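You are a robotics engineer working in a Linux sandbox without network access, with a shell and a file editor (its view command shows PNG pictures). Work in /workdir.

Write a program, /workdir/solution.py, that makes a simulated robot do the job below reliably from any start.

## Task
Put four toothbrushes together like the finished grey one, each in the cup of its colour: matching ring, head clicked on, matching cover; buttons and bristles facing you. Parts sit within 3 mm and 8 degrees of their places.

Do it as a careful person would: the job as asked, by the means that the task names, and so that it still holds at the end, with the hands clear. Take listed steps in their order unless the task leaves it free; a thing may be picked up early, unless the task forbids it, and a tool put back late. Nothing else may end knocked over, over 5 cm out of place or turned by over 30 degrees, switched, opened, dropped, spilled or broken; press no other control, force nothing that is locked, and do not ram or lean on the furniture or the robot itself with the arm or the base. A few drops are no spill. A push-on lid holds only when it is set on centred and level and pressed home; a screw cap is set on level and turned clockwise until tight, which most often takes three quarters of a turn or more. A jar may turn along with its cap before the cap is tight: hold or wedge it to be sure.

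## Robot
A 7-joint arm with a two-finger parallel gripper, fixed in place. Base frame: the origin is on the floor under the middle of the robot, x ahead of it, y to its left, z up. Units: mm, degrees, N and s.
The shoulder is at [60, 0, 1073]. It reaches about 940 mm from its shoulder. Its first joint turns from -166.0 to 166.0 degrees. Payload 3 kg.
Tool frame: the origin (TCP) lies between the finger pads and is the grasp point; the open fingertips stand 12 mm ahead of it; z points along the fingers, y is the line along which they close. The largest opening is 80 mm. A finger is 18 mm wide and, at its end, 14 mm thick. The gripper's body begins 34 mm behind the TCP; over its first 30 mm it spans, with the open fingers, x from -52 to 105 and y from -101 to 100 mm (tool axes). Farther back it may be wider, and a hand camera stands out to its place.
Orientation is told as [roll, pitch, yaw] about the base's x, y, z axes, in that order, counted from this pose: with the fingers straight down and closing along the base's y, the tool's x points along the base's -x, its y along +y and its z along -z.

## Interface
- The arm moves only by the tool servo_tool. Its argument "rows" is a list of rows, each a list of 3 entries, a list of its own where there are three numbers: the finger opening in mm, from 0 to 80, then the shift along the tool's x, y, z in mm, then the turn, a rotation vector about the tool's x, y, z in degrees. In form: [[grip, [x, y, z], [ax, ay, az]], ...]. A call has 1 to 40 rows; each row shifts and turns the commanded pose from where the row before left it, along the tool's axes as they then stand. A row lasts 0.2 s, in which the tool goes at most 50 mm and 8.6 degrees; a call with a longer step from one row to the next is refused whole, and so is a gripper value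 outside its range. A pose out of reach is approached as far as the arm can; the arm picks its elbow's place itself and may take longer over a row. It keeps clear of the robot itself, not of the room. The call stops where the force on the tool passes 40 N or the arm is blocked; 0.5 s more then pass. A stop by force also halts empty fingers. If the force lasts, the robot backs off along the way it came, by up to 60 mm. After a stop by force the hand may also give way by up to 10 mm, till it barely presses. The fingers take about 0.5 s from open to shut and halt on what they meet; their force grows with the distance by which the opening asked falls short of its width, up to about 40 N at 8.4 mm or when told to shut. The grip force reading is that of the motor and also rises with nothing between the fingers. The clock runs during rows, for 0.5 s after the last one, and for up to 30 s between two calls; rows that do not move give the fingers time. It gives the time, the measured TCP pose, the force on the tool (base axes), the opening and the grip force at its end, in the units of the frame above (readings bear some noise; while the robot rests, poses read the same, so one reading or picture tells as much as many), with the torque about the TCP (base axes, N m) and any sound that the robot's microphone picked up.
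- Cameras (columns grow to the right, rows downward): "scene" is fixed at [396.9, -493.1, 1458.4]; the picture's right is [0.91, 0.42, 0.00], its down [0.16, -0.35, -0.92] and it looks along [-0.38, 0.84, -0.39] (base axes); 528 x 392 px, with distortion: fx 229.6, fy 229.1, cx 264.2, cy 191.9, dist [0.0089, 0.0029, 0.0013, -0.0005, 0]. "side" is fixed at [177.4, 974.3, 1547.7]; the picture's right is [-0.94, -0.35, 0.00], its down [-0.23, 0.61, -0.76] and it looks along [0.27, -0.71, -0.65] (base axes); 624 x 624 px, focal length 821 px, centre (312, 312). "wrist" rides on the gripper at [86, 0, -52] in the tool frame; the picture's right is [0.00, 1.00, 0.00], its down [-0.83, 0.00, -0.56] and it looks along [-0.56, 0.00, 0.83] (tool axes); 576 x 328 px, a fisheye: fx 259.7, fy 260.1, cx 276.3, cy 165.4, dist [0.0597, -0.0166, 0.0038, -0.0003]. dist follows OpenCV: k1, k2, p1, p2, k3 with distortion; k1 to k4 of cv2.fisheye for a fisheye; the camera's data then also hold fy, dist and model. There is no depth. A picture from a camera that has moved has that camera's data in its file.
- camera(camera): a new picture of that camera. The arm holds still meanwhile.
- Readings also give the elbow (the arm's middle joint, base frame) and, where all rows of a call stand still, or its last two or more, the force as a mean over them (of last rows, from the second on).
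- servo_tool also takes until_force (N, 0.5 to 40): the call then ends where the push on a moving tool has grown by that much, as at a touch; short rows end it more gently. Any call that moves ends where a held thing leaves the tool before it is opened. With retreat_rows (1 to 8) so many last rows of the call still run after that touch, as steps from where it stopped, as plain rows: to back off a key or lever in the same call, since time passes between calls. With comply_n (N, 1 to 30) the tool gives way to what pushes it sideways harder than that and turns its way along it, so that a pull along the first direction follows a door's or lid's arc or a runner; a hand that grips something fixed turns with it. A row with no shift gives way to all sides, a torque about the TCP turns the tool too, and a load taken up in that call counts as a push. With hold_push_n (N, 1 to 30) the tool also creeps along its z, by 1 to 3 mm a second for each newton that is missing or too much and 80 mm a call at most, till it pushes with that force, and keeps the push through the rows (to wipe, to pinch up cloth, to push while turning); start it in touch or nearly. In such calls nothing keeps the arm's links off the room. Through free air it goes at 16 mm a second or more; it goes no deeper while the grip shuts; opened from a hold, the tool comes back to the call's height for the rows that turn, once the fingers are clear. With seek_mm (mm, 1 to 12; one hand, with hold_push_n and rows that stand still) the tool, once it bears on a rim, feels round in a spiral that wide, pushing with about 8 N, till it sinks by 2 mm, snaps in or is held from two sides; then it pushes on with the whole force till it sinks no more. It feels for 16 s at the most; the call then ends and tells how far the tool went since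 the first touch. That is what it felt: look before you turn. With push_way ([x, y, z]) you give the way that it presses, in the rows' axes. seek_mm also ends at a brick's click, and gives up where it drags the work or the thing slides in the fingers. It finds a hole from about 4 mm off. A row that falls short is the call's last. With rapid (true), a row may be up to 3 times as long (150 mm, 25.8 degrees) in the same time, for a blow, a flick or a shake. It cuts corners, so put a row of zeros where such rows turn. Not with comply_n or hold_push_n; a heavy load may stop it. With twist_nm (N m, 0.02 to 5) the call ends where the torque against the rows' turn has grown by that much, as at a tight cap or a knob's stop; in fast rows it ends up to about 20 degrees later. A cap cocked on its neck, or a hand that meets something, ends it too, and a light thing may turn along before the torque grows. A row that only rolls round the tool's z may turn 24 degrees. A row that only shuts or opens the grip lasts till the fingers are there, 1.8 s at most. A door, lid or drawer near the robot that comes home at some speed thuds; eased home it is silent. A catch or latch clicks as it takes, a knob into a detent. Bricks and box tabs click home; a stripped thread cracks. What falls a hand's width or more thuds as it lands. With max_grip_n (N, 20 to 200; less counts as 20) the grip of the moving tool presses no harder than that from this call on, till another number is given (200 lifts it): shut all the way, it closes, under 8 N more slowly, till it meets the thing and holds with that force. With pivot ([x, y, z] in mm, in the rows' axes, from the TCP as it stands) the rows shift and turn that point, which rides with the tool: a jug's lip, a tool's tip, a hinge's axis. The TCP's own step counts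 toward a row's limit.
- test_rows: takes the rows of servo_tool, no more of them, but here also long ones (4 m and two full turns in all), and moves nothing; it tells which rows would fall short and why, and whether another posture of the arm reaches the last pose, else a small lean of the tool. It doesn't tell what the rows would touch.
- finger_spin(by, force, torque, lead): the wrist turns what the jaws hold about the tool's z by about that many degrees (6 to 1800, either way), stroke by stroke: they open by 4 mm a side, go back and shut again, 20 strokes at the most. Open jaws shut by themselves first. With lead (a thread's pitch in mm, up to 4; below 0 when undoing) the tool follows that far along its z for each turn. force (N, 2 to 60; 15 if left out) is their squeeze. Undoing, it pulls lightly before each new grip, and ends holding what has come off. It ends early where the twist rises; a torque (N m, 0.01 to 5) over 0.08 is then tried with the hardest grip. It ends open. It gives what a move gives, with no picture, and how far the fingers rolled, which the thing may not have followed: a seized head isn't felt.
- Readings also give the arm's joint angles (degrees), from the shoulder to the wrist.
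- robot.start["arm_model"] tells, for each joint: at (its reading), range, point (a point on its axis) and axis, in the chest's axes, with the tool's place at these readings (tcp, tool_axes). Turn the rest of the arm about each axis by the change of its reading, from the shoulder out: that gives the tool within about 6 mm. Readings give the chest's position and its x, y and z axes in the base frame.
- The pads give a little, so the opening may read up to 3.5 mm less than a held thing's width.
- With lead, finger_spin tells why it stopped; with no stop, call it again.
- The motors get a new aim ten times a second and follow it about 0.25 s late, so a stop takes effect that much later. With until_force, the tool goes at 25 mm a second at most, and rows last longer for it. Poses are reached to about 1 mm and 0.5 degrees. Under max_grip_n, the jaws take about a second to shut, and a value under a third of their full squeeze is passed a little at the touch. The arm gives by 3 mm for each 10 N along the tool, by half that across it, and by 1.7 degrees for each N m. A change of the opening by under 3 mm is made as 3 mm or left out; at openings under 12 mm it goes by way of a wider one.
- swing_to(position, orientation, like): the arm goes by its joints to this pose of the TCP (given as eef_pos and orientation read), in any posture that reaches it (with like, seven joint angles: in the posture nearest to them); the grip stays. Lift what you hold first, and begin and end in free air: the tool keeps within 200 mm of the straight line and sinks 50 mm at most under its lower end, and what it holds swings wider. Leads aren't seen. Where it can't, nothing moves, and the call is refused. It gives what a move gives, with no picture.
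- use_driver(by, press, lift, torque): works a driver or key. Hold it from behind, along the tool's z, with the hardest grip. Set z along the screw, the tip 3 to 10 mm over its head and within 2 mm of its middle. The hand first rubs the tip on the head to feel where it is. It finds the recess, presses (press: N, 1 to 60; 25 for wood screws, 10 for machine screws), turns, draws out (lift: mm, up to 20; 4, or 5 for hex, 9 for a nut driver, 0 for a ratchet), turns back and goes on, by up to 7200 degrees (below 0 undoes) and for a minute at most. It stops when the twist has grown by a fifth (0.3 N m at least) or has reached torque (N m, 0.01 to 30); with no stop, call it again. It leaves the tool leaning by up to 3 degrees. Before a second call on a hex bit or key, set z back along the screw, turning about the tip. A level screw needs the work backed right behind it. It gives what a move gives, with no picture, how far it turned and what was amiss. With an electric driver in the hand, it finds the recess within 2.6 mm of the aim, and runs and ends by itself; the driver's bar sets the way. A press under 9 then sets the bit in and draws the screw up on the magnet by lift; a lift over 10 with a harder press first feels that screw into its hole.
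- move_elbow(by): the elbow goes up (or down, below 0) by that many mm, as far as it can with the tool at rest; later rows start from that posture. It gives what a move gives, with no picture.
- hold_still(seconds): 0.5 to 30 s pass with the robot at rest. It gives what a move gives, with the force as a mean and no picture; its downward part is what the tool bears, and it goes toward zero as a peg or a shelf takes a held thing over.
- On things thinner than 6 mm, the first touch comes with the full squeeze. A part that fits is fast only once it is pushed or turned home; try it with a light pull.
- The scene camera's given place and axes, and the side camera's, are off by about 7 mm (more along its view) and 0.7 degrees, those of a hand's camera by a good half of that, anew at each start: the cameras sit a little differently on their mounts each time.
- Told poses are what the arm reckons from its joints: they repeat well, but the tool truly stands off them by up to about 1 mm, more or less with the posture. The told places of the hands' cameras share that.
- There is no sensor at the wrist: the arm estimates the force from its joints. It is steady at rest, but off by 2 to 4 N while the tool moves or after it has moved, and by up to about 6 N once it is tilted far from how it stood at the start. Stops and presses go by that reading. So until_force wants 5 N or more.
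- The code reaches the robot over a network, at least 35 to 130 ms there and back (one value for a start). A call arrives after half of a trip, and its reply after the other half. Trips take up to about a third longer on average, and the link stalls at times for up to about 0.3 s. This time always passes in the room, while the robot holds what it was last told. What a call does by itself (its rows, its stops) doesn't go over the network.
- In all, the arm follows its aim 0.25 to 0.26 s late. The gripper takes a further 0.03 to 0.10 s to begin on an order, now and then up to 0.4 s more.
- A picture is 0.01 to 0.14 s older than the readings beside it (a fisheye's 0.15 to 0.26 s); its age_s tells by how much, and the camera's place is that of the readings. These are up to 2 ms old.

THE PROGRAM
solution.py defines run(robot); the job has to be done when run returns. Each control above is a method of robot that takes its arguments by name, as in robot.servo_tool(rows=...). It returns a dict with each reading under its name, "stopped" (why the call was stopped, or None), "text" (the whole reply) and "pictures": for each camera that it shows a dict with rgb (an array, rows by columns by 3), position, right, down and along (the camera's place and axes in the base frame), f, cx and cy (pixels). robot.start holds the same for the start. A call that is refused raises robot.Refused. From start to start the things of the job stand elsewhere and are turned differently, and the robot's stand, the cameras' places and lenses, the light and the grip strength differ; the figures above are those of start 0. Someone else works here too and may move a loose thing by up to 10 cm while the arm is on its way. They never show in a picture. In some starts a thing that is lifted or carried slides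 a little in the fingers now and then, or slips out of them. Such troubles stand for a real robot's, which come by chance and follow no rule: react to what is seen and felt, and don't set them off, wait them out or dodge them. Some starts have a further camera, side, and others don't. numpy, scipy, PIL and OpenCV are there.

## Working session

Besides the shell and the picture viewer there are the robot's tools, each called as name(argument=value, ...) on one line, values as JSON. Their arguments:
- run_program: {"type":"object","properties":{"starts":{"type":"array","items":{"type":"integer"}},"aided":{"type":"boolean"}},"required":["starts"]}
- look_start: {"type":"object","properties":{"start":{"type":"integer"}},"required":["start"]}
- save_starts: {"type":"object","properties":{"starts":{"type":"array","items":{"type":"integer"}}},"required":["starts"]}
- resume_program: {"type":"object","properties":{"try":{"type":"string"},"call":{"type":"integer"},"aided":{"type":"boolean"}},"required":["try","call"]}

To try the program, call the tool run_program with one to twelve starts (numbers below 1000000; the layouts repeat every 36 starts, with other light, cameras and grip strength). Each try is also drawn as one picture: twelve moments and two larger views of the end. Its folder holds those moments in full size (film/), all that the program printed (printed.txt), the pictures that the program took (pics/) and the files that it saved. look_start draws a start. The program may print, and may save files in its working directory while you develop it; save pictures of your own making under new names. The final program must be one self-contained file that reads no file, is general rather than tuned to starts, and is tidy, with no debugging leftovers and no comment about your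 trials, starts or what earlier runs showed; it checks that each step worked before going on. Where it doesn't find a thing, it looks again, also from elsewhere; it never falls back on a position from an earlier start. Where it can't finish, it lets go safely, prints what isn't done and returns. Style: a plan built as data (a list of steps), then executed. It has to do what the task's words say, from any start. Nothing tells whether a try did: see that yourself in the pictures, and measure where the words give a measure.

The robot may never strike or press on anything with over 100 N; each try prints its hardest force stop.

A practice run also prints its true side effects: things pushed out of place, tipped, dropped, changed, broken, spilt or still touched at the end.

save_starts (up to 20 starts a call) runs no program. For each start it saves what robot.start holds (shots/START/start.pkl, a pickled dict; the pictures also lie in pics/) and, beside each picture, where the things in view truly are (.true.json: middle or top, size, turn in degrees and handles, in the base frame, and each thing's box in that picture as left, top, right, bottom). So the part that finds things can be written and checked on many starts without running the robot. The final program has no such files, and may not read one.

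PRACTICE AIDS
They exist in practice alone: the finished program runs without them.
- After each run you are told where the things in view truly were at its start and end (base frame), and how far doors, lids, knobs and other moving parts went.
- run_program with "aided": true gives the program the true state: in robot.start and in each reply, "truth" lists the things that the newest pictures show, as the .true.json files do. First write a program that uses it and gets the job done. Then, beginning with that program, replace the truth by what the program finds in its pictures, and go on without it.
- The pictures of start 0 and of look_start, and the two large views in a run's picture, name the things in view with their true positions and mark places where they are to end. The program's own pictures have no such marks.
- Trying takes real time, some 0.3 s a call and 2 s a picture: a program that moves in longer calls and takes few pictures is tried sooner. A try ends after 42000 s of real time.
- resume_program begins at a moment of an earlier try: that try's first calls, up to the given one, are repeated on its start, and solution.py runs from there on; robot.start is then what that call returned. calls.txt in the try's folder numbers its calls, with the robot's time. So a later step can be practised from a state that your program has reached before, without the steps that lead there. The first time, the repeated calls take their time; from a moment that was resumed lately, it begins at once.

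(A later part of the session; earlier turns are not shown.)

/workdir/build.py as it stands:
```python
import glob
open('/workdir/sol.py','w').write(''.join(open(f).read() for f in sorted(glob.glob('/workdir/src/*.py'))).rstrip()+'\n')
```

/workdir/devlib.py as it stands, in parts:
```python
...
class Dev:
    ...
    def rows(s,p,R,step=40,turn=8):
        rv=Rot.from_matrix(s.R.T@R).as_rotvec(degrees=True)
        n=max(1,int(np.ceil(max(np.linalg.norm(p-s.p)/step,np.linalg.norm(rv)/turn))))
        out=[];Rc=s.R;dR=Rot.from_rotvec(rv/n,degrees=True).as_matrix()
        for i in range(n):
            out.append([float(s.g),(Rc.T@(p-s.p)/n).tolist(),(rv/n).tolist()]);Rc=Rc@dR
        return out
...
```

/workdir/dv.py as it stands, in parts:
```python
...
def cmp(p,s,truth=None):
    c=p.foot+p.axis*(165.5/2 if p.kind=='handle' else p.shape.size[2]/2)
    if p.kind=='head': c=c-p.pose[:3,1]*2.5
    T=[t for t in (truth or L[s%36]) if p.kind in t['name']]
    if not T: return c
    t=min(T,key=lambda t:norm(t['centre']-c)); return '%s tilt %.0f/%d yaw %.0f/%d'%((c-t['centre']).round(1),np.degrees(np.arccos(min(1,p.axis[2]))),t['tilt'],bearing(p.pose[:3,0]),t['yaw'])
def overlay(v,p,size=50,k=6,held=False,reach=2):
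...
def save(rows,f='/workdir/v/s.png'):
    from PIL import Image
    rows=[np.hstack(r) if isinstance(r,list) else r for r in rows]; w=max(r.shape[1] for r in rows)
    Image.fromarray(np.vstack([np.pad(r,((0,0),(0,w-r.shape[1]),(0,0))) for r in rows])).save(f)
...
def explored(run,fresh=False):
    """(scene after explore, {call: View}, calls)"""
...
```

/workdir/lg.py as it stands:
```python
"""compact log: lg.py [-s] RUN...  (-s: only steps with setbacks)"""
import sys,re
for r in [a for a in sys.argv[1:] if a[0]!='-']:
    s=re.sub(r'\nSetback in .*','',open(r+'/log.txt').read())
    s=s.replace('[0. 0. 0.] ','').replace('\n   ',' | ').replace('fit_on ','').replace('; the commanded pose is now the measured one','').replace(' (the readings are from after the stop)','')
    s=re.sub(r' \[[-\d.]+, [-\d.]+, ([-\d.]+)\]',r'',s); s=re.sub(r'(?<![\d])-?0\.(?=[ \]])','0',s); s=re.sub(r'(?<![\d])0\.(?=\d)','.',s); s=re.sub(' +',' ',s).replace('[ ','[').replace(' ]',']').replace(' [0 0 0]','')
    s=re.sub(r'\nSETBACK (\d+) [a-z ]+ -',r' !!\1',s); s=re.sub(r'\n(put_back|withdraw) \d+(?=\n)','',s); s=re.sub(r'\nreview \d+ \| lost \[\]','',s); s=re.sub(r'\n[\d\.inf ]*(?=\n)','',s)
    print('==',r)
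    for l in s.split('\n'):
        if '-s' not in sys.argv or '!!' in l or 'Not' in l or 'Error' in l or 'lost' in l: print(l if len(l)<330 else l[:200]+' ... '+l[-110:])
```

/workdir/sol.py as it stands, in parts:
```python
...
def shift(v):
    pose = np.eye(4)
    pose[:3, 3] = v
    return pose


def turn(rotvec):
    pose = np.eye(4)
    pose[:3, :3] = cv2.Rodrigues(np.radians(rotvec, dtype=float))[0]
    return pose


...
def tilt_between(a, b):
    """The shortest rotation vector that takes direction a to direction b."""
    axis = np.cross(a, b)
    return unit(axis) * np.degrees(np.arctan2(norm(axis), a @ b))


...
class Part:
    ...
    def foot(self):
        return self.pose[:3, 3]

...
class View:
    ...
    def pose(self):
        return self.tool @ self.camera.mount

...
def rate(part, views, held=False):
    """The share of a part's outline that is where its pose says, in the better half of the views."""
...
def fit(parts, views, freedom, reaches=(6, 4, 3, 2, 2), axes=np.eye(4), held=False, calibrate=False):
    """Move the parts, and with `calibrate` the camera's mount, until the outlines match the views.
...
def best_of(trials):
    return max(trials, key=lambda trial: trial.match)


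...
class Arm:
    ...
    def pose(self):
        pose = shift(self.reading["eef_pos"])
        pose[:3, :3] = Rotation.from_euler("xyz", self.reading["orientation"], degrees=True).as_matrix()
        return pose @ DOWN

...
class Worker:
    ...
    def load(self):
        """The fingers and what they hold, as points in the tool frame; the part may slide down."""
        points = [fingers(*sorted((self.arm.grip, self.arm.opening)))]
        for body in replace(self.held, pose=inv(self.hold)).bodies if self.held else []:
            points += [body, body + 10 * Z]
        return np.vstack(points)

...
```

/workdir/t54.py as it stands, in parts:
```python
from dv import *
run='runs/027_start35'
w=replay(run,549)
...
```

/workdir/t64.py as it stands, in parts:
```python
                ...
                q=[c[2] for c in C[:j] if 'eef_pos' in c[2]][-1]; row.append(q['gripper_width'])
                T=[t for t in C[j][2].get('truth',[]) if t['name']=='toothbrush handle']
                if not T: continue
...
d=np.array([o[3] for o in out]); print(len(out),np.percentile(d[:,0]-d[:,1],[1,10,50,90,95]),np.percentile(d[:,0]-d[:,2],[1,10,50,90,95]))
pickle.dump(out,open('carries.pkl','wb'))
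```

```bash
cd /workdir && python tl.py runs/029_start110 274 352 -c | grep -i "head\|handle" | cut -c1-170; python tl.py runs/029_start110 279 293 | cut -c1-150;  python lg.py runs/029_start110 | grep "white head" | cut -c1-170; cat > t65.py <<'E'
from dv import *
H=pickle.load(open('carries.pkl','rb')); rows=[]; last=None
for run,i,cams,row,info in H:
    if run[5:] not in ('026_start22','027_start3','028_start9','029_start121','029_start124'): continue
    if run!=last: sc,V,C=explored(run); last=run
    a=Arm.__new__(Arm); a.reading=C[i][2]; h=min((p for p in sc.loose if p.kind=='handle'),key=lambda p:norm(p.foot[:2]-a.pose[:2,3])); hold=inv(h.pose)@a.pose
    if norm(hold[:2,3])>5: continue
    for j,inf in zip(cams,info):
        view=V[j]; ex=replace(h,pose=view.tool@inv(hold))
        axes = turn(tilt_between(view.tool[:3, 2], -Z)) @ view.tool
        trials=[replace(ex,pose=shift(-s*Z)@ex.pose) for s in range(0,30,4)]
        fit(trials,[view],(.1,.1,2,1,1,.05),(8,5,3,2,2),axes,held=True); s=best_of(trials)
        T=[dict(t,centre=np.array(t['centre'])) for t in view.truth if t['name']=='toothbrush handle']
        print(run[5:],j,row,inf,'m',round(s.match,2),round(rate(ex,[view],held=True),2),'moved',(s.foot-ex.foot).round(1),'err',cmp(s,0,T))
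        if inf[0]>5: rows.append(overlay(view,s,200,1.5,True))
save([rows[:3],rows[3:6]])
E
python t65.py 2>&1 | grep -v "Deprec\|pickle"
```

```text
      284 brush head [383. 509. 960.] {'yaw': -36.0, 'tilt': 2}
      286 brush head [ 560.  312. 1112.] {'yaw': -37.0, 'tilt': 2}
      293 brush head [ 561.  313. 1062.] {'yaw': -39.0, 'tilt': 1}
279 camera 
280 servo 9 6 t 552.8 [387.5, 512.5, 961.7] [-0.1, 0.1, 44.8] F [-0.2, -0.1, 0.2] w 24.6 0.1  
281 servo 9 6 t 555.2 [387.9, 512.5, 936.8] [0.2, -0.1, 45.2] F [0.4, 0.5, -0.4] w 24.6 0.1  
282 servo 4  t 556.8 [387.7, 512.7, 937.1] [0.2, -0.1, 45.2] F [0.2, 1.1, 0.5] w 12.8 39.8  
283 servo 9  t 559.2 [387.1, 512.9, 986.7] [0.2, -0.1, 45.2] F [0.3, 0.1, -2.4] w 12.7 39.8  
284 camera 
      284 brush head [383. 509. 960.] {'yaw': -36.0, 'tilt': 2}
285 servo 15  t 563.2 [563.5, 315.8, 1138.8] [0.1, 0.1, 45.2] F [-0.7, 0.6, -0.4] w 12.7 39.6  
286 camera 
      286 brush head [ 560.  312. 1112.] {'yaw': -37.0, 'tilt': 2}
287 servo 9 6 t 565.9 [563.4, 315.7, 1115.5] [0.1, 0.1, 45.2] F [-0.4, 0.7, 1.0] w 12.7 40.3  
288 servo 12 8 t 568.4 [564.0, 315.4, 1095.0] [-0.2, -0.3, 44.7] F [-0.7, 0.8, 1.1] w 12.7 39.7 stopped in row 10: the force on the tool changed by as
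289 servo 7 8 t 569.9 [563.2, 315.5, 1094.8] [0.1, 0.1, 45.2] F [-0.5, -0.2, 0.3] w 12.7 39.8 stopped in row 4: the force on the tool changed by as mu
290 servo 10 20 t 571.8 [563.5, 315.1, 1088.2] [0.0, 0.3, 45.2] F [-0.5, -0.8, 2.2] w 12.5 39.6 stopped in row 7: the force on the tool changed by as 
291 servo 4  t 573.2 [563.0, 314.9, 1087.9] [0.0, 0.3, 45.2] F [0.0, -0.3, 1.0] w 24.5 0.1  
292 servo 8  t 575.4 [562.8, 314.8, 1138.2] [0.0, 0.3, 45.2] F [-0.8, 0.0, -0.8] w 24.5 0.1  
293 camera 
      293 brush head [ 561.  313. 1062.] {'yaw': -39.0, 'tilt': 1}
white head blue 126 | grasp 8 68 [(45, 0), (45, 0)] | w 12.3 | track .51 [-.1 .2 0] | short 6.2 | short 6.4 | push 20 snap | seen .43 [-.4 -.4 .1]
white head yellow 181 | grasp 6 68 [(45, 0), (45, 0)] | w 12.0 | track .68 [.1 -.1 0] | short 7.3 | short 7.1 | push 20 snap | seen .49 [-.7 -.2 .1]
white head pink 236 | grasp 6 68 [(45, 0), (45, 0)] | w 12.0 | track .65 [0 .1 0] | short 7.0 | short 6.9 | push 20 snap | seen .52 [0 0 -.1]
white head teal 274 | grasp 6 68 [(45, 0), (45, 0)] | w 12.8 | track .61 | short 6.8 | short 6.6 | push 20 snap | seen .47 [.7 .2 0]
026_start22 49 [21.4, 21.4, 21.4] (0, 0, -45.0) m 0.71 0.57 moved [ 0.2 -0.2 -5.3] err [-0.4  0.  -5.6] tilt 0/0 yaw -45/-45
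026_start22 51 [21.4, 21.4, 21.4] (0, 0, -45.0) m 0.67 0.56 moved [-0.  -0.1 -5.7] err [-0.6 -0.1 -6.3] tilt 0/0 yaw -45/-45
026_start22 66 [24.0, 21.8, 21.8] (19, 1, -47.0) m 0.72 0.28 moved [  0.5   0.5 -13.5] err [ 0.5 -1.7  6. ] tilt 0/1 yaw -45/-47
026_start22 68 [24.0, 21.8, 21.8] (19, 1, -48.0) m 0.66 0.24 moved [  0.6   0.3 -13.9] err [-0.1 -1.2  5.6] tilt 1/1 yaw -46/-48
026_start22 216 [23.8, 23.8, 23.8] (0, 0, -45.0) m 0.69 0.64 moved [ 0.5  0.2 -1. ] err [ 0.5 -0.2 -0.7] tilt 0/0 yaw -45/-45
026_start22 218 [23.8, 23.8, 23.8] (0, 0, -44.0) m 0.69 0.7 moved [ 0.3  0.4 -1. ] err [ 0.2  0.2 -1.2] tilt 0/0 yaw -44/-44
027_start3 49 [21.4, 21.4, 21.4] (0, 0, -45.0) m 0.56 0.36 moved [ 0.1 -1.  -5.4] err [ 0.9  0.8 -4.7] tilt 1/0 yaw -45/-45
027_start3 51 [21.4, 21.4, 21.4] (0, 1, -45.0) m 0.62 0.44 moved [ 0.  -0.8 -6.1] err [ 0.5 -0.1 -5.4] tilt 1/1 yaw -45/-45
027_start3 111 [24.1, 24.1, 24.1] (0, 0, -52.0) m 0.78 0.26 moved [ 2.9  0.2 -0.5] err [1.2 0.2 0.3] tilt 3/0 yaw -45/-52
027_start3 113 [24.1, 24.1, 24.1] (-1, 0, -40.0) m 0.76 0.21 moved [ 2.8  0.8 -0.8] err [ 1.1  0.9 -0.8] tilt 3/0 yaw -33/-40
027_start3 145 [24.1, 24.1, 23.8] (1, 0, -45.0) m 0.77 0.26 moved [ 2.5 -0.7 -0.3] err [1.4 0.3 0.5] tilt 2/0 yaw -45/-45
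027_start3 147 [24.1, 24.1, 23.8] (2, 3, -46.0) m 0.64 0.17 moved [ 2.1  0.2 -1.9] err [ 1.8 -1.2  0.1] tilt 2/3 yaw -45/-46
027_start3 215 [23.8, 23.8, 23.8] (0, 0, -45.0) m 0.86 0.34 moved [ 1.6 -0.3  0.1] err [0.2 0.7 0.7] tilt 2/0 yaw -45/-45
027_start3 218 [23.8, 23.8, 23.8] (0, 0, -45.0) m 0.85 0.27 moved [ 2.  -0.4 -0.9] err [ 0.6  0.  -0.2] tilt 2/0 yaw -45/-45
028_start9 66 [21.6, 21.6, 21.6] (0, 0, -45.0) m 0.66 0.55 moved [ 0.6 -0.5 -7.1] err [ 0.2 -0.8 -7. ] tilt 1/0 yaw -45/-45
028_start9 68 [21.6, 21.6, 21.6] (0, 1, -45.0) m 0.62 0.57 moved [-0.4 -0.3 -1.5] err [ 0.2 -0.9 -0.7] tilt 1/1 yaw -45/-45
028_start9 101 [24.4, 24.4, 24.4] (0, 1, -45.0) m 0.83 0.43 moved [ 2.1 -0.3 -0.3] err [ 0.5 -0.5  0.3] tilt 2/1 yaw -45/-45
028_start9 103 [24.4, 24.4, 24.4] (0, 0, -45.0) m 0.69 0.28 moved [ 2.2 -0.1 -1.5] err [ 0.3 -0.1 -1.2] tilt 2/0 yaw -45/-45
028_start9 135 [24.1, 23.8, 23.8] (1, 1, -46.0) m 0.65 0.2 moved [1.4 1.3 1.2] err [1.4 0.2 2.2] tilt 2/1 yaw -45/-46
028_start9 137 [24.1, 23.8, 23.8] (1, 1, -46.0) m 0.65 0.23 moved [1.7 1.  0.2] err [ 1.2 -0.   1. ] tilt 2/1 yaw -45/-46
028_start9 190 [23.8, 23.8, 23.2] (-1, 0, -45.0) m 0.77 0.52 moved [ 1.  -0.2  1.2] err [ 0.9 -0.6  0.8] tilt 1/0 yaw -45/-45
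028_start9 192 [23.8, 23.8, 23.2] (2, 0, -46.0) m 0.63 0.42 moved [ 0.8 -0.1 -0.5] err [ 1.  -1.4  2. ] tilt 0/0 yaw -45/-46
029_start121 49 [21.4, 21.4, 21.4] (0, 0, -44.0) m 0.68 0.41 moved [ 0.1  0.6 -5.6] err [ 0.5 -0.7 -6.1] tilt 1/0 yaw -44/-44
029_start121 52 [21.4, 21.4, 21.4] (0, 1, -45.0) m 0.54 0.24 moved [-0.1  0.8 -6.4] err [ 0.2 -0.7 -6.4] tilt 0/1 yaw -45/-45
029_start121 129 [23.8, 23.8, 23.8] (0, 0, -44.0) m 0.76 0.69 moved [ 0.5 -1.1 -4. ] err [ 0.6 -0.2 -3.6] tilt 1/0 yaw -44/-44
029_start121 131 [23.8, 23.8, 23.8] (-1, 0, -45.0) m 0.75 0.46 moved [ 1.2 -0.7 -0.2] err [ 1.  -1.  -0.3] tilt 1/0 yaw -45/-45
029_start121 163 [23.4, 23.4, 23.4] (-1, 1, -44.0) m 0.65 0.51 moved [1.3 0.4 1.5] err [1.3 0.3 0.7] tilt 1/1 yaw -44/-44
029_start121 165 [23.4, 23.4, 23.4] (0, 1, -45.0) m 0.59 0.56 moved [1.  0.8 1.6] err [ 0.9 -0.2  1.1] tilt 1/1 yaw -45/-45
029_start121 218 [23.9, 21.4, 21.3] (22, 2, -51.0) m 0.52 0.09 moved [ -1.4   3.8 -18.2] err [2.3 1.3 3.3] tilt 4/2 yaw -44/-51
029_start121 220 [23.9, 21.4, 21.3] (21, 11, -53.0) m 0.55 0.09 moved [ -1.4   2.9 -22.7] err [ 5.5 -4.7 -1.7] tilt 3/11 yaw -45/-53
029_start124 49 [21.8, 21.8, 21.4] (0, 0, -45.0) m 0.64 0.44 moved [ 0.6 -0.9 -6.3] err [-0.1 -0.7 -6.4] tilt 1/0 yaw -45/-45
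029_start124 52 [21.8, 21.8, 21.4] (1, 0, -49.0) m 0.67 0.43 moved [ 0.9 -0.9 -6.2] err [-0.6 -0.3 -4.9] tilt 1/0 yaw -45/-49
029_start124 67 [23.8, 23.8, 23.5] (0, 0, -45.0) m 0.68 0.56 moved [ 1.2  0.3 -0.9] err [ 0.8 -0.3 -0.9] tilt 1/0 yaw -45/-45
029_start124 69 [23.8, 23.8, 23.5] (1, 0, -48.0) m 0.57 0.47 moved [ 2.2 -0.  -3. ] err [ 0.2  0.5 -1.6] tilt 1/0 yaw -45/-48
029_start124 101 [24.1, 3.7, 5.4] (51, 0, -57.0) m 0.18 0.16 moved [  0.6   0.6 -28.1] err [ 0.2  0.4 22.4] tilt 1/0 yaw -45/-57
029_start124 103 [24.1, 3.7, 5.4] (50, 14, -56.0) m 0.02 0.02 moved [0. 0. 0.] err [14.6 11.8 49.9] tilt 1/14 yaw -45/-56
029_start124 249 [22.8, 22.8, 22.8] (0, 0, -45.0) m 0.73 0.7 moved [ 0.6  0.  -0.3] err [ 0.2 -0.6  0.5] tilt 0/0 yaw -45/-45
029_start124 251 [22.8, 22.8, 22.8] (0, 0, -46.0) m 0.71 0.7 moved [ 0.5 -0.  -0.2] err [ 0.2 -0.6  0.3] tilt 1/0 yaw -46/-46
```

```bash
cd /workdir && wc -l src/*.py && cat src/f_work.py
```

```text
  179 src/a_base.py
  463 src/b_view.py
  147 src/c_arm.py
  220 src/d_room.py
  369 src/e_scene.py
  375 src/f_work.py
 1753 total
# ---------------------------------------------------------------- the skills

HOVER = 50  # the hand pauses this far above a grasp or a seat
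TOUCH = 6


class Worker:
    """Carries out the steps of a plan."""

    def __init__(self, robot):
        self.arm = Arm(robot)
        self.scene = Scene(self.arm)
        self.held = self.hold = None  # the part in the fingers, and the tool's pose in its frame
        self.faults = []

    # -- getting about

    def load(self):
        """The fingers and what they hold, as points in the tool frame; the part may slide down."""
        points = [fingers(*sorted((self.arm.grip, self.arm.opening)))]
        for body in replace(self.held, pose=inv(self.hold)).bodies if self.held else []:
            points += [body, body + 10 * Z]
        return np.vstack(points)

    def travel(self, goal):
        self.arm.keep_elbow_up()
        front = -self.scene.frame[:3, 1]
        try:
            self.arm.move(*self.scene.terrain().route(self.arm.pose, goal, self.load(), front, self.scene.worktop))
        except Setback:
            self.scene.blocked.append(goal)
            raise

    def in_sight(self, part, tool, terrain):
        lens = (tool @ self.scene.camera.mount)[:3, 3]
        return terrain.gaps(np.linspace(part.centre, lens, 60)[8:])[3] > 0

    def look_at(self, part, yaws, offset=HOVER * Z):
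        """A close picture of a part, from whichever of the yaws gives the best view."""
        terrain, around = self.scene.terrain(), self.scene.terrain(without=self.scene.stack_of(part))
        options = []
        for yaw in yaws:
            tool = tool_pose(part.centre + offset, yaw)
            for _ in range(3):
                tool = within_reach(tool)
                tool[2, 3] = max(tool[2, 3], terrain.safe_height(tool, self.load()))
            flaws = terrain.failures(tool) + (not self.in_sight(part, tool, around))
            turned_back = abs(wrap(tool_terms(tool)[1] - yaw))
            options.append((norm(tool[:3, 3] - part.centre) + 3 * turned_back + 300 * flaws, tool))
        self.travel(min(options, key=lambda option: option[0])[1])
        return self.scene.look()

    def find_front(self, handle):
        """Go round a standing handle until its button is seen; gives that view."""
        for side in (0, 70, 140, -70, -140):
            yaw = bearing(self.scene.frame[:3, 1]) + side
            view = self.look_at(handle, [yaw], 95 * Z - 60 * heading(yaw))
            face(handle, [view])
            if handle.faced:
                handle.pose = handle.pose @ turn(spin_error(handle, view) * Z)
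                return view
        raise Setback("its button is not seen")

    # -- picking up

    def choose(self, part, goals, stack=()):
        for move in self.scene.moves(part, goals, stack)[:20]:
            stops = [shift(height * Z) @ pose @ move.hold for pose in (part.pose, move.goal)
                     for height in (HOVER, 0, HOVER)]
            if self.arm.can_reach(*stops):
                self.arm.grip = move.width + 2 * GAP
                return move
        raise Setback("there is no room to grasp it")

    def fetch(self, part, goals, stack=()):
        """Look at a part closely and lift it in a grasp that suits one of the goals; gives that goal."""
        move = self.choose(part, goals(), stack)
        across, fan = np.array([70, -70, 110, -110]), np.array([0, 25, -25])
        if part.upright:
            sides = [tool_terms(part.pose @ move.hold)[1] + across]
        else:
            sides = [bearing(part.axis) + turns for turns in (fan, across, fan + 180)]
        views = [self.look_at(part, yaws) for yaws in sides]
        around = self.scene.terrain(without=[part])
        for _ in range(3):
            grasp = part.pose @ move.hold
            self.travel(shift(HOVER * Z) @ grasp)
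            views.append(self.scene.look())
            settle(part, views)
            if part.kind == "head" and part.upright:
                self.scene.square_up(part, views)
            clear = [view for view in views if self.in_sight(part, view.tool, around)] or views
            if rate(part, clear[-1:]) < FOUND / 2:
                raise Setback("it is not where it was")
            if is_near(grasp, part.pose @ move.hold, 4, 8):
                break
            move = self.choose(part, goals(), stack)
        else:
            raise Setback("its pose stays unclear")
        print("   grasp", round(move.cost), round(move.hold[2, 3]), [(round(t[1]), round(norm(t[2]))) for t in (tool_terms(part.pose @ move.hold), tool_terms(move.goal @ move.hold))])  # dev
        self.pinch(part, move)
        # Closing has centred the part between the pads and squared it to them.
        slip = (inv(part.pose @ move.hold) @ self.arm.pose)[:3, 3] * (1, 0, 1)
        self.held, self.hold = part, move.hold @ shift(slip)
        self.scene.loose.remove(part)
        self.lift()
        self.check_hold(self.scene.look())
        return move.goal

    def lift(self):
        """Lift the held part and, near the worktop's edge, draw it in as far as there is room."""
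        terrain, load, clear = self.scene.terrain(), self.load(), shift(20 * Z) @ self.arm.pose
        ends = [shift(length * heading(angle)) @ clear for length in (0, 15, 30, 45) for angle in range(0, 360, 30)]
        ends.sort(key=lambda end: -min(depth_inside(self.scene.worktop, end[:3, 3]), 40))
        roomy = (end for end in ends if all(terrain.clearance(pose, load) > 4 for pose in between(clear, end, 5, 5)))
        end = next(roomy, clear) if self.held.small else clear
        self.arm.move(clear, end, shift((HOVER - 20) * Z) @ end, step=12)

    def pinch(self, part, move):
        grasp = part.pose @ move.hold
        if all(self.arm.lower(shift(height * Z) @ grasp, TOUCH) + height > 3 for height in (25, 0, 0)):
            self.scene.blocked.append(grasp)
            raise Setback("something is in the way of the fingers")
        self.arm.set_grip(0, GENTLE if part.small else FIRM)
        least = move.width - 1.8 if part.kind == "cover" and move.exact else move.width * .4
        print("   w", self.arm.opening)  # dev
        if not least < self.arm.opening < move.width + 2.2:
            raise Setback(f"the fingers closed to {self.arm.opening:.0f} mm")

    def check_hold(self, view):
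        """See how the part sits in the fingers now; it may have slid down or swung. Tells whether
        it seems askew beyond that."""
        if self.arm.opening < EMPTY:
            raise Setback("it slipped out of the fingers")
        expected = replace(self.held, pose=view.tool @ inv(self.hold))
        if expected.kind == "handle" or expected.tint == "pale":
            return False
        poses = [shift(-slide * Z) @ expected.pose for slide in np.arange(0, min(expected.shape.size[2], 30), 4)]
        axes = turn(tilt_between(view.tool[:3, 2], -Z)) @ view.tool
        trials = [replace(expected, pose=pose) for pose in poses]
        fit(trials, [view], (.1, .1, 2, .05, 1, .05), (8, 5, 3, 2, 2), axes, held=True)
        seen = best_of(trials)
        fits_better = seen.match > max(FOUND / 3, 1.5 * rate(expected, [view], held=True))
        if fits_better and norm(seen.foot - expected.foot) > 1.5:
            print("   hold", round(seen.match, 2), round(rate(expected, [view], held=True), 2), ((seen.foot - expected.foot) @ axes[:3, :3]).round(1), rotvec_of(inv(view.tool) @ seen.pose @ self.hold).round(1))  # dev
            self.hold = inv(seen.pose) @ view.tool
        return seen.small and seen.match < FOUND

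    # -- putting down

    def release(self, twist=0):
        self.held = None
        self.arm.set_grip(self.arm.opening + 2 * GAP)
        if twist:
            self.arm.move(shift(1.5 * Z) @ self.arm.pose @ turn(twist * Y))
        self.arm.rise(HOVER)

    def slide_on(self, seat, entry):
        """Lower the held part onto its seat; where it lands on the rim, feel around for the way in."""
        front = bearing(-self.scene.frame[:3, 1])
        around = [radius * heading(front + angle) for radius in (2, 4) for angle in range(0, 360, 120 // radius)]
        self.arm.lower(shift((entry + 6) * Z) @ seat @ self.hold, TOUCH)
        for attempt, offset in enumerate([0 * X] * 2 + around):
            for enough in (3, entry - 7):
                short = self.arm.lower(shift(offset - 8 * Z) @ seat @ self.hold, TOUCH + 2) - 8
                print("   short", round(short, 1))  # dev
                if short < enough:
                    return
            if attempt:
                self.arm.move(shift(offset + (short + 4) * Z) @ seat @ self.hold, step=4)
            elif self.check_hold(self.scene.look()):
                break
        raise Setback("it does not go on")

    def click(self):
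        """Press down, harder and harder, until a click is heard; tells whether it is."""
        for force in (20, 28, 34):
            self.arm.lower(shift(-28 * Z) @ self.arm.pose, force)
            print("   push", force, self.arm.sounds)  # dev
            if "snap" in self.arm.sounds or "click" in self.arm.sounds:
                return True
        return False

    def sits_right(self, part, view):
        seen = replace(part)
        freedom = (.2, .2, 20, .02, .02, 30) if part.small else (.5, .5, .5, .02, .02, .02)
        fit([seen], [view], freedom, WIDE)
        error = inv(part.pose) @ seen.pose
        print("   seen", round(seen.match, 2), error[:3, 3].round(1), rotvec_of(error).round(0))  # dev
        return seen.match > FOUND / 3 and abs(error[2, 3]) < 3 and norm(rotvec_of(error)) < 8

    def put_down(self, spot):
        self.travel(shift(HOVER * Z) @ spot @ self.hold)
        self.check_hold(self.scene.look())
        part = self.held
        if part.kind == "head" and replace(part, pose=spot).upright:
            self.slide_on(spot, PEG[1])
        for twist in (0, 15, -15):  # to wipe off what clings to a pad
            if self.arm.lower(shift(-8 * Z) @ spot @ self.hold, TOUCH) > 11:
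                self.arm.lower(shift(-8 * Z) @ spot @ self.hold, TOUCH)
            self.release(twist)
            if not (part.small and self.arm.feels_something()):
                break
        self.arm.set_grip(80)
        part.pose = levelled(replace(part, pose=spot)).pose
        self.scene.loose.append(part)

    # -- the steps

    def explore(self):
        self.scene.explore()

    def review(self):
        self.withdraw()
        self.scene.review()

    def fit_on(self, part, colour):
        stack = self.scene.stacks[colour]
        if part.kind == "handle" and not part.faced:
            self.find_front(part)
        seat = self.fetch(part, lambda: seats(part, stack[-1]), stack)
        self.travel(shift(HOVER * Z) @ seat @ self.hold)
        view = self.scene.look()
        self.check_hold(view)
        if part.kind in ("ring", "head"):
            seat = shift(self.scene.track(stack, view)) @ seat
        self.arm.sounds = ""
        self.slide_on(seat, part.shape.entry)
        if self.arm.opening < EMPTY:
            raise Setback("it slipped out of the fingers")
        if part.kind == "head" and not self.click():
            self.faults.append(f"the {colour} brush's head has not clicked")
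        part.pose = part.seat_on(stack[-1])
        self.release()
        if not self.sits_right(part, self.scene.look()):
            raise Setback("it is not seen in its place")
        stack.append(part)

    def square(self, colour):
        """Turn a handle in its cup, a little at a time, until its button faces the robot."""
        cup, handle, *_ = stack = self.scene.stacks[colour]
        for _ in range(12):
            self.scene.track(stack, self.find_front(handle))
            spin = rotvec_of(inv(cup.pose) @ handle.pose)[2]
            print("   spin", round(spin, 1))  # dev
            if abs(spin) < 4.5:
                return
            goal = handle.pose @ turn(-np.clip(spin, -20, 20) * Z)
            move = self.choose(handle, [Goal(0, goal)])
            self.travel(shift(HOVER * Z) @ handle.pose @ move.hold)
            self.pinch(handle, move)
            self.arm.move(goal @ move.hold)
            handle.pose = goal
            self.release()
        self.faults.append(f"the {colour} brush does not face the front")

    def set_aside(self, part):
        """Stand a part on a free spot of the board; a small one may take several goes."""
        goals = partial(self.scene.resting_poses, part)
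        for _ in range(3 if part.small else 1):
            self.put_down(self.fetch(part, goals))
            if part.upright or all(move.goal[2, 2] < .5 for move in self.scene.moves(part, goals())[:1]):
                return

    def put_back(self):
        if self.held and self.arm.feels_something():
            self.put_down(self.held.pose)

    def withdraw(self):
        """Set down whatever is still held, open the fingers and go up over everything."""
        if self.held and self.arm.opening > EMPTY:
            self.arm.lower(shift(-self.arm.height_over(self.scene.frame) * Z) @ self.arm.pose, TOUCH)
        self.held = None
        if self.arm.grip == 0:
            self.arm.set_grip(self.arm.opening + 2 * GAP)
        position, yaw, _ = tool_terms(self.arm.pose)
        self.travel(within_reach(tool_pose(np.append(position[:2], self.scene.frame[2, 3] + 290), yaw)))
        self.arm.grip = 80.0


# ---------------------------------------------------------------- the plan

# `purpose` is the colour of a brush and the kind of part that it is about to get.
Step = namedtuple("Step", "action arguments purpose", defaults=((), None))
Option = namedtuple("Option", "cost colour part aside")
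EASY = 20  # a move that costs more is worth avoiding
PATIENCE = 12  # so many steps may be spent on one purpose
LAG = .8  # each brush is built so many parts behind its neighbour, which leaves room for the hand


def best_option(scene, stack, worlds):
    """The easiest way to get a brush its next part. `worlds` has the parts as they stand before each
    fit so far, and `aside` tells before which of those the part is to be set aside, if at all."""
    colour = stack[0].colour
    options = [Option(np.inf, colour, None, None)]
    choice = [part for part in scene.loose if part in worlds[-1] and is_next(part, stack)]
    for part in sorted(choice, key=lambda part: norm(part.foot - stack[0].foot)):
        if part.upright:
            cost = least_cost(scene.moves(part, seats(part, stack[-1]), stack, worlds[-1]))
            options.append(Option(cost, colour, part, None))
            if cost < EASY:
                break
        if part.small or not part.upright or options[-1].cost == np.inf:
            earliest = 0 if part.small or not part.upright else len(worlds) - 1
            for moment in reversed(range(earliest, len(worlds))):
                cost = least_cost(picks(part, scene.terrain(worlds[moment], [part])))
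                options.append(Option(cost + EASY + part.upright * moment / 4, colour, part, moment))
    return min(options, key=lambda option: option.cost)


def make_plan(scene, spent):
    """The steps that are left, up to where the scene has to be surveyed again."""
    stacks = {colour: list(stack) for colour, stack in scene.stacks.items()}
    worlds, stages = [scene.parts], []

    def urgency(stack):
        """A cover that gives trouble waits until the board is emptier."""
        colour = stack[0].colour
        return len(stack) + LAG * list(stacks).index(colour) + spent[colour, "cover"] // 2 * (len(stack) == 4) * 2

    while due := [stack for stack in stacks.values()
                  if KINDS[len(stack):] and spent[stack[0].colour, KINDS[len(stack)]] < PATIENCE]:
        due.sort(key=urgency)
        options = (best_option(scene, stack, worlds) for stack in due)
        nothing = Option(np.inf, due[0][0].colour, None, None)
        cost, colour, part, aside = next((option for option in options if option.part), nothing)
        stack = stacks[colour]
        purpose = colour, KINDS[len(stack)]
        print(f"{colour[0]}{purpose[1][:2]}:{cost:.0f}" + ("" if aside is None else f"@{aside}"), end=" ")  # dev
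        stages.append([])
        review = Step(Worker.review, (), purpose)
        if part is None:
            return sum(stages, []) + [review]
        if aside is not None:
            stages[aside].insert(0, Step(Worker.set_aside, (part,), purpose))
            if not part.small:
                return sum(stages[:aside], []) + [stages[aside][0], review]
        if part.kind == "head":
            stages[-1].append(Step(Worker.square, (colour,), purpose))
        stages[-1].append(Step(Worker.fit_on, (part, colour), purpose))
        stack.append(replace(part, pose=part.seat_on(stack[-1])))
        worlds.append([stack[-1] if other is part else other for other in worlds[-1]])
    return sum(stages, [])


def execute(plan, worker, spent):
    """Carry out steps until one goes wrong; tells whether all went well."""
    print()  # dev
    for action, arguments, purpose in plan:
        spent[purpose] += 1
        print(action.__name__, *arguments, worker.arm.robot.n)  # dev
        try:
            action(worker, *arguments)
        except (Setback, worker.arm.robot.Refused) as trouble:
            print("SETBACK", worker.arm.robot.n, action.__name__.replace("_", " "), *arguments[:1], "-", trouble)  # dev
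            print("Setback in", action.__name__.replace("_", " "), *arguments[:1], "-", trouble)  # final
            return False
    return True


def run(robot):
    worker, spent = Worker(robot), Counter()
    if not any(execute([Step(Worker.explore)], worker, spent) for _ in range(2)):
        print("Not done: the parts were not found.")
        return
    while plan := make_plan(worker.scene, spent):
        if not execute(plan, worker, spent):
            execute([Step(Worker.put_back)], worker, spent)
            execute([Step(Worker.review)], worker, spent)
    execute([Step(Worker.withdraw)], worker, spent)
    for colour, stack in worker.scene.stacks.items():
        if KINDS[len(stack):]:
            worker.faults.append(f"the {colour} brush lacks its {', '.join(KINDS[len(stack):])}")
    for fault in worker.faults:
        print(f"Not done: {fault}.")
```

```bash
cd /workdir && cat src/a_base.py src/c_arm.py
```

```text
"""Assemble four toothbrushes in the cups of their colours.

The wrist camera surveys the worktop and part models are fitted to the outlines in its pictures.
A plan (a list of steps) is built from that and then executed. Every step looks at its part again,
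picks a grasp that clears the surroundings, and is checked by touch and by sight.
Units are mm, degrees and N; poses are 4 x 4 matrices in the base frame.
"""
import itertools
from collections import Counter, namedtuple
from contextlib import suppress
from copy import copy
from dataclasses import dataclass, replace
from functools import partial

import cv2
import numpy as np
from numpy.linalg import inv, norm
from scipy import ndimage, optimize
from scipy.spatial.transform import Rotation

# ---------------------------------------------------------------- geometry

X, Y, Z = np.eye(3)


def unit(v):
    return v / (norm(v, axis=-1, keepdims=True) + 1e-12)


def shift(v):
    pose = np.eye(4)
    pose[:3, 3] = v
    return pose


def turn(rotvec):
    pose = np.eye(4)
    pose[:3, :3] = cv2.Rodrigues(np.radians(rotvec, dtype=float))[0]
    return pose


def turn_about(point, rotvec):
    return shift(point) @ turn(rotvec) @ shift(-point)


def rotvec_of(pose):
    return Rotation.from_matrix(pose[:3, :3]).as_rotvec(degrees=True)


def tilt_between(a, b):
    """The shortest rotation vector that takes direction a to direction b."""
    axis = np.cross(a, b)
    return unit(axis) * np.degrees(np.arctan2(norm(axis), a @ b))


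def moved_to(pose, position):
    return shift(position - pose[:3, 3]) @ pose


def apply(pose, points):
    return points @ pose[:3, :3].T + pose[:3, 3]


def bearing(v):
    return np.degrees(np.arctan2(v[1], v[0]))


def heading(angle):
    return turn(angle * Z)[:3, 0]


def wrap(angle):
    return (angle + 180) % 360 - 180


def depth_inside(points, point):
    """How far a point is inside the hull of the points, seen from above."""
    return cv2.pointPolygonTest(cv2.convexHull(points[:, :2].astype(np.float32)), point[:2].tolist(), True)


def lattice(*axes):
    return np.stack(np.meshgrid(*axes, indexing="ij"), -1).astype(float)


def box(xs, ys, zs):
    return lattice(xs, ys, zs).reshape(-1, 3)


def lathe(*profile):
    """Points of a round body, from (radius, height) pairs."""
    angles = np.linspace(0, 2 * np.pi, 36, endpoint=False)
    return np.array([(r * np.cos(a), r * np.sin(a), z) for r, z in profile for a in angles])


# ---------------------------------------------------------------- parts

COLOURS = ("yellow", "pink", "teal", "blue")

# A part's frame has its origin under its foot, z along its axis and its front towards -y.
#   pieces: its convex bodies, whose outline shows above the height `hidden` while it stands
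#   extras: further bodies that only take up room
#   marks:  flat patches of another tint, with the way that they face and a step to beside them
#   seat:   where its foot belongs on the part below it, and `entry`: how far it slides on
Shape = namedtuple("Shape", "size pieces hidden extras marks seat entry", defaults=(-1, [], [], (0, 0, 0), 0))
Mark = namedtuple("Mark", "tint corners normal aside")
SHAPES = {
    "cup": Shape((38, 38, 26), [lathe((17.5, 0), (19.2, 26))], hidden=16),
    "handle": Shape((27, 27, 135), [lathe((13.5, 0), (13.5, 105), (12.9, 115), (12, 122), (11, 131), (9.7, 135))],
                    hidden=36, extras=[lathe((4, 135), (4, 166))],
                    marks=[Mark("white", box((-6, 6), (-14.2, -12.3), (53, 103)), -Y, 38 * Z)],
                    entry=27),
    "ring": Shape((19, 19, 9), [lathe((9.5, 0), (9.5, 9))], seat=(0, 0, 135), entry=31),
    "head": Shape((14, 14, 84), [lathe((7, 0), (7, 24), (4, 36))],
                  extras=[box((-6.3, 6.3), (-12, 3), (60, 84))],
                  marks=[Mark("blue", box((-1.8, 1.8), (-12, -11.5), (63.5, 81.3)), -Y, 5.3 * X),
                         Mark("blue", box((-1.8, 1.8), (-12, -3.2), (80.5, 81.3)), Z, 5.3 * X)],
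                  seat=(0, 0, 9), entry=22),
    "cover": Shape((17.5, 20.8, 28.8), [box((-8.75, 8.75), (-10.4, 10.4), (0, 28.8))],
                   seat=(0, -5, 57.6), entry=27),
}
KINDS = tuple(SHAPES)  # from the bottom up
NECK = lathe((3.5, 38), (3.5, 58))  # of a head; it shows well only when that lies


@dataclass(eq=False)
class Part:
    kind: str
    colour: str
    pose: np.ndarray
    match: float = 0.0  # the share of its outline that the last fit found
    faced: bool = False  # whether its front has been seen

    def __str__(self):
        return f"{self.colour} {self.kind}"

    @property
    def shape(self):
        return SHAPES[self.kind]

    @property
    def foot(self):
        return self.pose[:3, 3]

    @property
    def axis(self):
        return self.pose[:3, 2]

    @property
    def centre(self):
        return self.foot + self.axis * self.shape.size[2] / 2

    @property
    def upright(self):
        return self.axis[2] > .995

    @property
    def fallen(self):
        return self.axis[2] < .8

    @property
    def small(self):
        return self.kind in ("ring", "cover")

    @property
    def tint(self):
        return "pale" if self.colour == "white" and self.fallen else self.colour

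    @property
    def bodies(self):
        return [apply(self.pose, body) for body in self.shape.pieces + self.shape.extras]

    def turned(self, rotvec):
        """Its pose after a turn about its centre."""
        return turn_about(self.centre, rotvec) @ self.pose

    def seat_on(self, below):
        return below.pose @ shift(self.shape.seat)


# ---------------------------------------------------------------- the arm

DOWN = turn(180 * Y)  # the tool with its fingers down, at no yaw
SHOULDER = np.array([60.0, 0.0, 1073.0])
MIDDLE_YAW = 45  # the yaw, counted from the arm's bearing, with the last joint at mid-range
GENTLE, FIRM = 20, 200  # limits of the grip
EMPTY = 1.5  # shut fingers read less than this


class Setback(Exception):
    """Something did not go as it should."""


def tool_pose(position, yaw, tilt=(0, 0, 0)):
    return shift(position) @ turn(tilt) @ turn(yaw * Z) @ DOWN


def tool_terms(pose):
    """The position, yaw and tilt of a pose, with the yaw wound as the last joint can take it."""
    tilt = tilt_between(-Z, pose[:3, 2])
    middle = bearing(pose[:3, 3] - SHOULDER) + MIDDLE_YAW
    return pose[:3, 3], middle + wrap(bearing(-(turn(-tilt) @ pose)[:3, 0]) - middle), tilt


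def between(start, goal, step, swing):
    """Poses on the straight way to a goal, at most `step` mm and about `swing` degrees apart."""
    first, last = tool_terms(start), tool_terms(goal)
    length, yaw, tilt = (norm(b - a) for a, b in zip(first, last))
    count = int(max(length / step, np.hypot(yaw + tilt / 3, tilt) / swing)) + 1
    return [tool_pose(*(a + (b - a) * k / count for a, b in zip(first, last))) for k in range(1, count + 1)]


def wrist_and_elbow(pose, sway=0.0):
    """Roughly where the wrist and the elbow are for a tool pose, with the elbow up or swayed aside."""
    along = pose[:3, 2]
    back = pose[:3, 3] - 207 * along
    elbow = SHOULDER + 300 * Z
    for _ in range(2):
        wrist = back + 88 * unit(elbow - back - along * (along @ (elbow - back)))
        span, way = norm(wrist - SHOULDER), unit(wrist - SHOULDER)
        out = np.clip((span ** 2 + 327 ** 2 - 393 ** 2) / (2 * span), -327, 327)
        up = unit(Z - way * way[2] + sway * (way[1] * X - way[0] * Y))
        elbow = SHOULDER + out * way + np.sqrt(327 ** 2 - out ** 2) * up
    return wrist, elbow


def stretch(pose):
    """How far the wrist is from the shoulder; the arm is straight at 720 mm."""
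    return norm(wrist_and_elbow(pose)[0] - SHOULDER)


def comfortable(pose):
    """Whether the arm holds this pose well inside its reach and its joints' ranges."""
    wrist, elbow = wrist_and_elbow(pose)
    forearm = unit(wrist - elbow) @ pose[:3, :3]
    position, yaw, _ = tool_terms(pose)
    rolls = wrap(np.array([bearing(-forearm), yaw - bearing(position - SHOULDER)]) - MIDDLE_YAW)
    return 260 < norm(wrist - SHOULDER) < 695 and abs(rolls).max() < 146 and forearm[2] < .94


def within_reach(pose):
    """The pose, drawn in towards the robot and turned back as far as the arm needs."""
    position, yaw, tilt = tool_terms(pose)
    middle = bearing(position - SHOULDER) + MIDDLE_YAW
    pose = tool_pose(position, np.clip(yaw, middle - 138, middle + 138), tilt)
    while stretch(pose) > 680:
        pose = shift(5 * unit((SHOULDER - position) * (1, 1, 0))) @ pose
    return pose


class Arm:
    def __init__(self, robot):
        self.robot = robot
        self.reading = robot.start
        self.grip = self.opening
        self.squeeze = GENTLE
        self.sounds = ""

    @property
    def pose(self):
        pose = shift(self.reading["eef_pos"])
        pose[:3, :3] = Rotation.from_euler("xyz", self.reading["orientation"], degrees=True).as_matrix()
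        return pose @ DOWN

    @property
    def opening(self):
        return float(np.clip(self.reading["gripper_width"], 0, 80))

    def _rows(self, goals, step, swing):
        poses = [self.pose]
        for goal in goals:
            if len(poses) == 1 or not np.allclose(poses[-1], goal):
                poses += between(poses[-1], goal, step, swing) + [goal]
        changes = [inv(a) @ b for a, b in zip(poses, poses[1:])]
        return [[self.grip, change[:3, 3].tolist(), rotvec_of(change).tolist()] for change in changes]

    def _still(self, count):
        return [[self.grip, [0, 0, 0], [0, 0, 0]]] * count

    def _send(self, rows, **options):
        """Run rows; tells whether they were stopped."""
        for first in range(0, len(rows), 40):
            self.reading = self.robot.servo_tool(rows=rows[first:first + 40], max_grip_n=self.squeeze, **options)
            self.sounds += str(self.reading.get("heard") or "")
            if self.reading["stopped"] or "out of reach" in self.reading["text"]:
                return True
        return False

    def can_reach(self, *goals):
        return "would fall short" not in self.robot.test_rows(rows=self._rows(goals, 300, 60))

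    def move(self, *goals, step=40):
        """Go through free air and come to rest."""
        if self._send(self._rows(goals, step, 8) + self._still(2)):
            raise Setback(f"the arm fell short ({self.reading['stopped'] or 'out of reach'})")

    def lower(self, goal, force):
        """Line up over a goal and go slowly down to it, or until a touch of that force.
        Tells how far above the goal the tool ends."""
        lined_up = shift(max(self.height_over(goal) - 2, 0) * Z) @ goal
        self._send(self._rows([lined_up, goal], 4, 2), until_force=force)
        return self.height_over(goal)

    def height_over(self, pose):
        return self.pose[2, 3] - pose[2, 3]

    def rise(self, height):
        self.move(shift(height * Z) @ self.pose, step=12)

    def set_grip(self, opening, squeeze=GENTLE):
        self.grip, self.squeeze = float(min(opening, 80)), squeeze
        if self._send(self._still(4)):  # the jolt of the first touch can halt the fingers
            self._send(self._still(4))

    def feels_something(self):
        """Shut the fingers; tells whether there is anything between them."""
        self.set_grip(0, self.squeeze)
        return self.opening > EMPTY

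    def keep_elbow_up(self):
        usual = wrist_and_elbow(self.pose)[1]
        if norm(usual - self.reading["elbow"]) > 70:
            print("   elbow", round(norm(usual - self.reading["elbow"])), end=" ")  # dev
            self.reading = self.robot.move_elbow(by=float(max(usual[2] - self.reading["elbow"][2], 0) + 20))
            print(round(norm(usual - self.reading["elbow"])))  # dev
```

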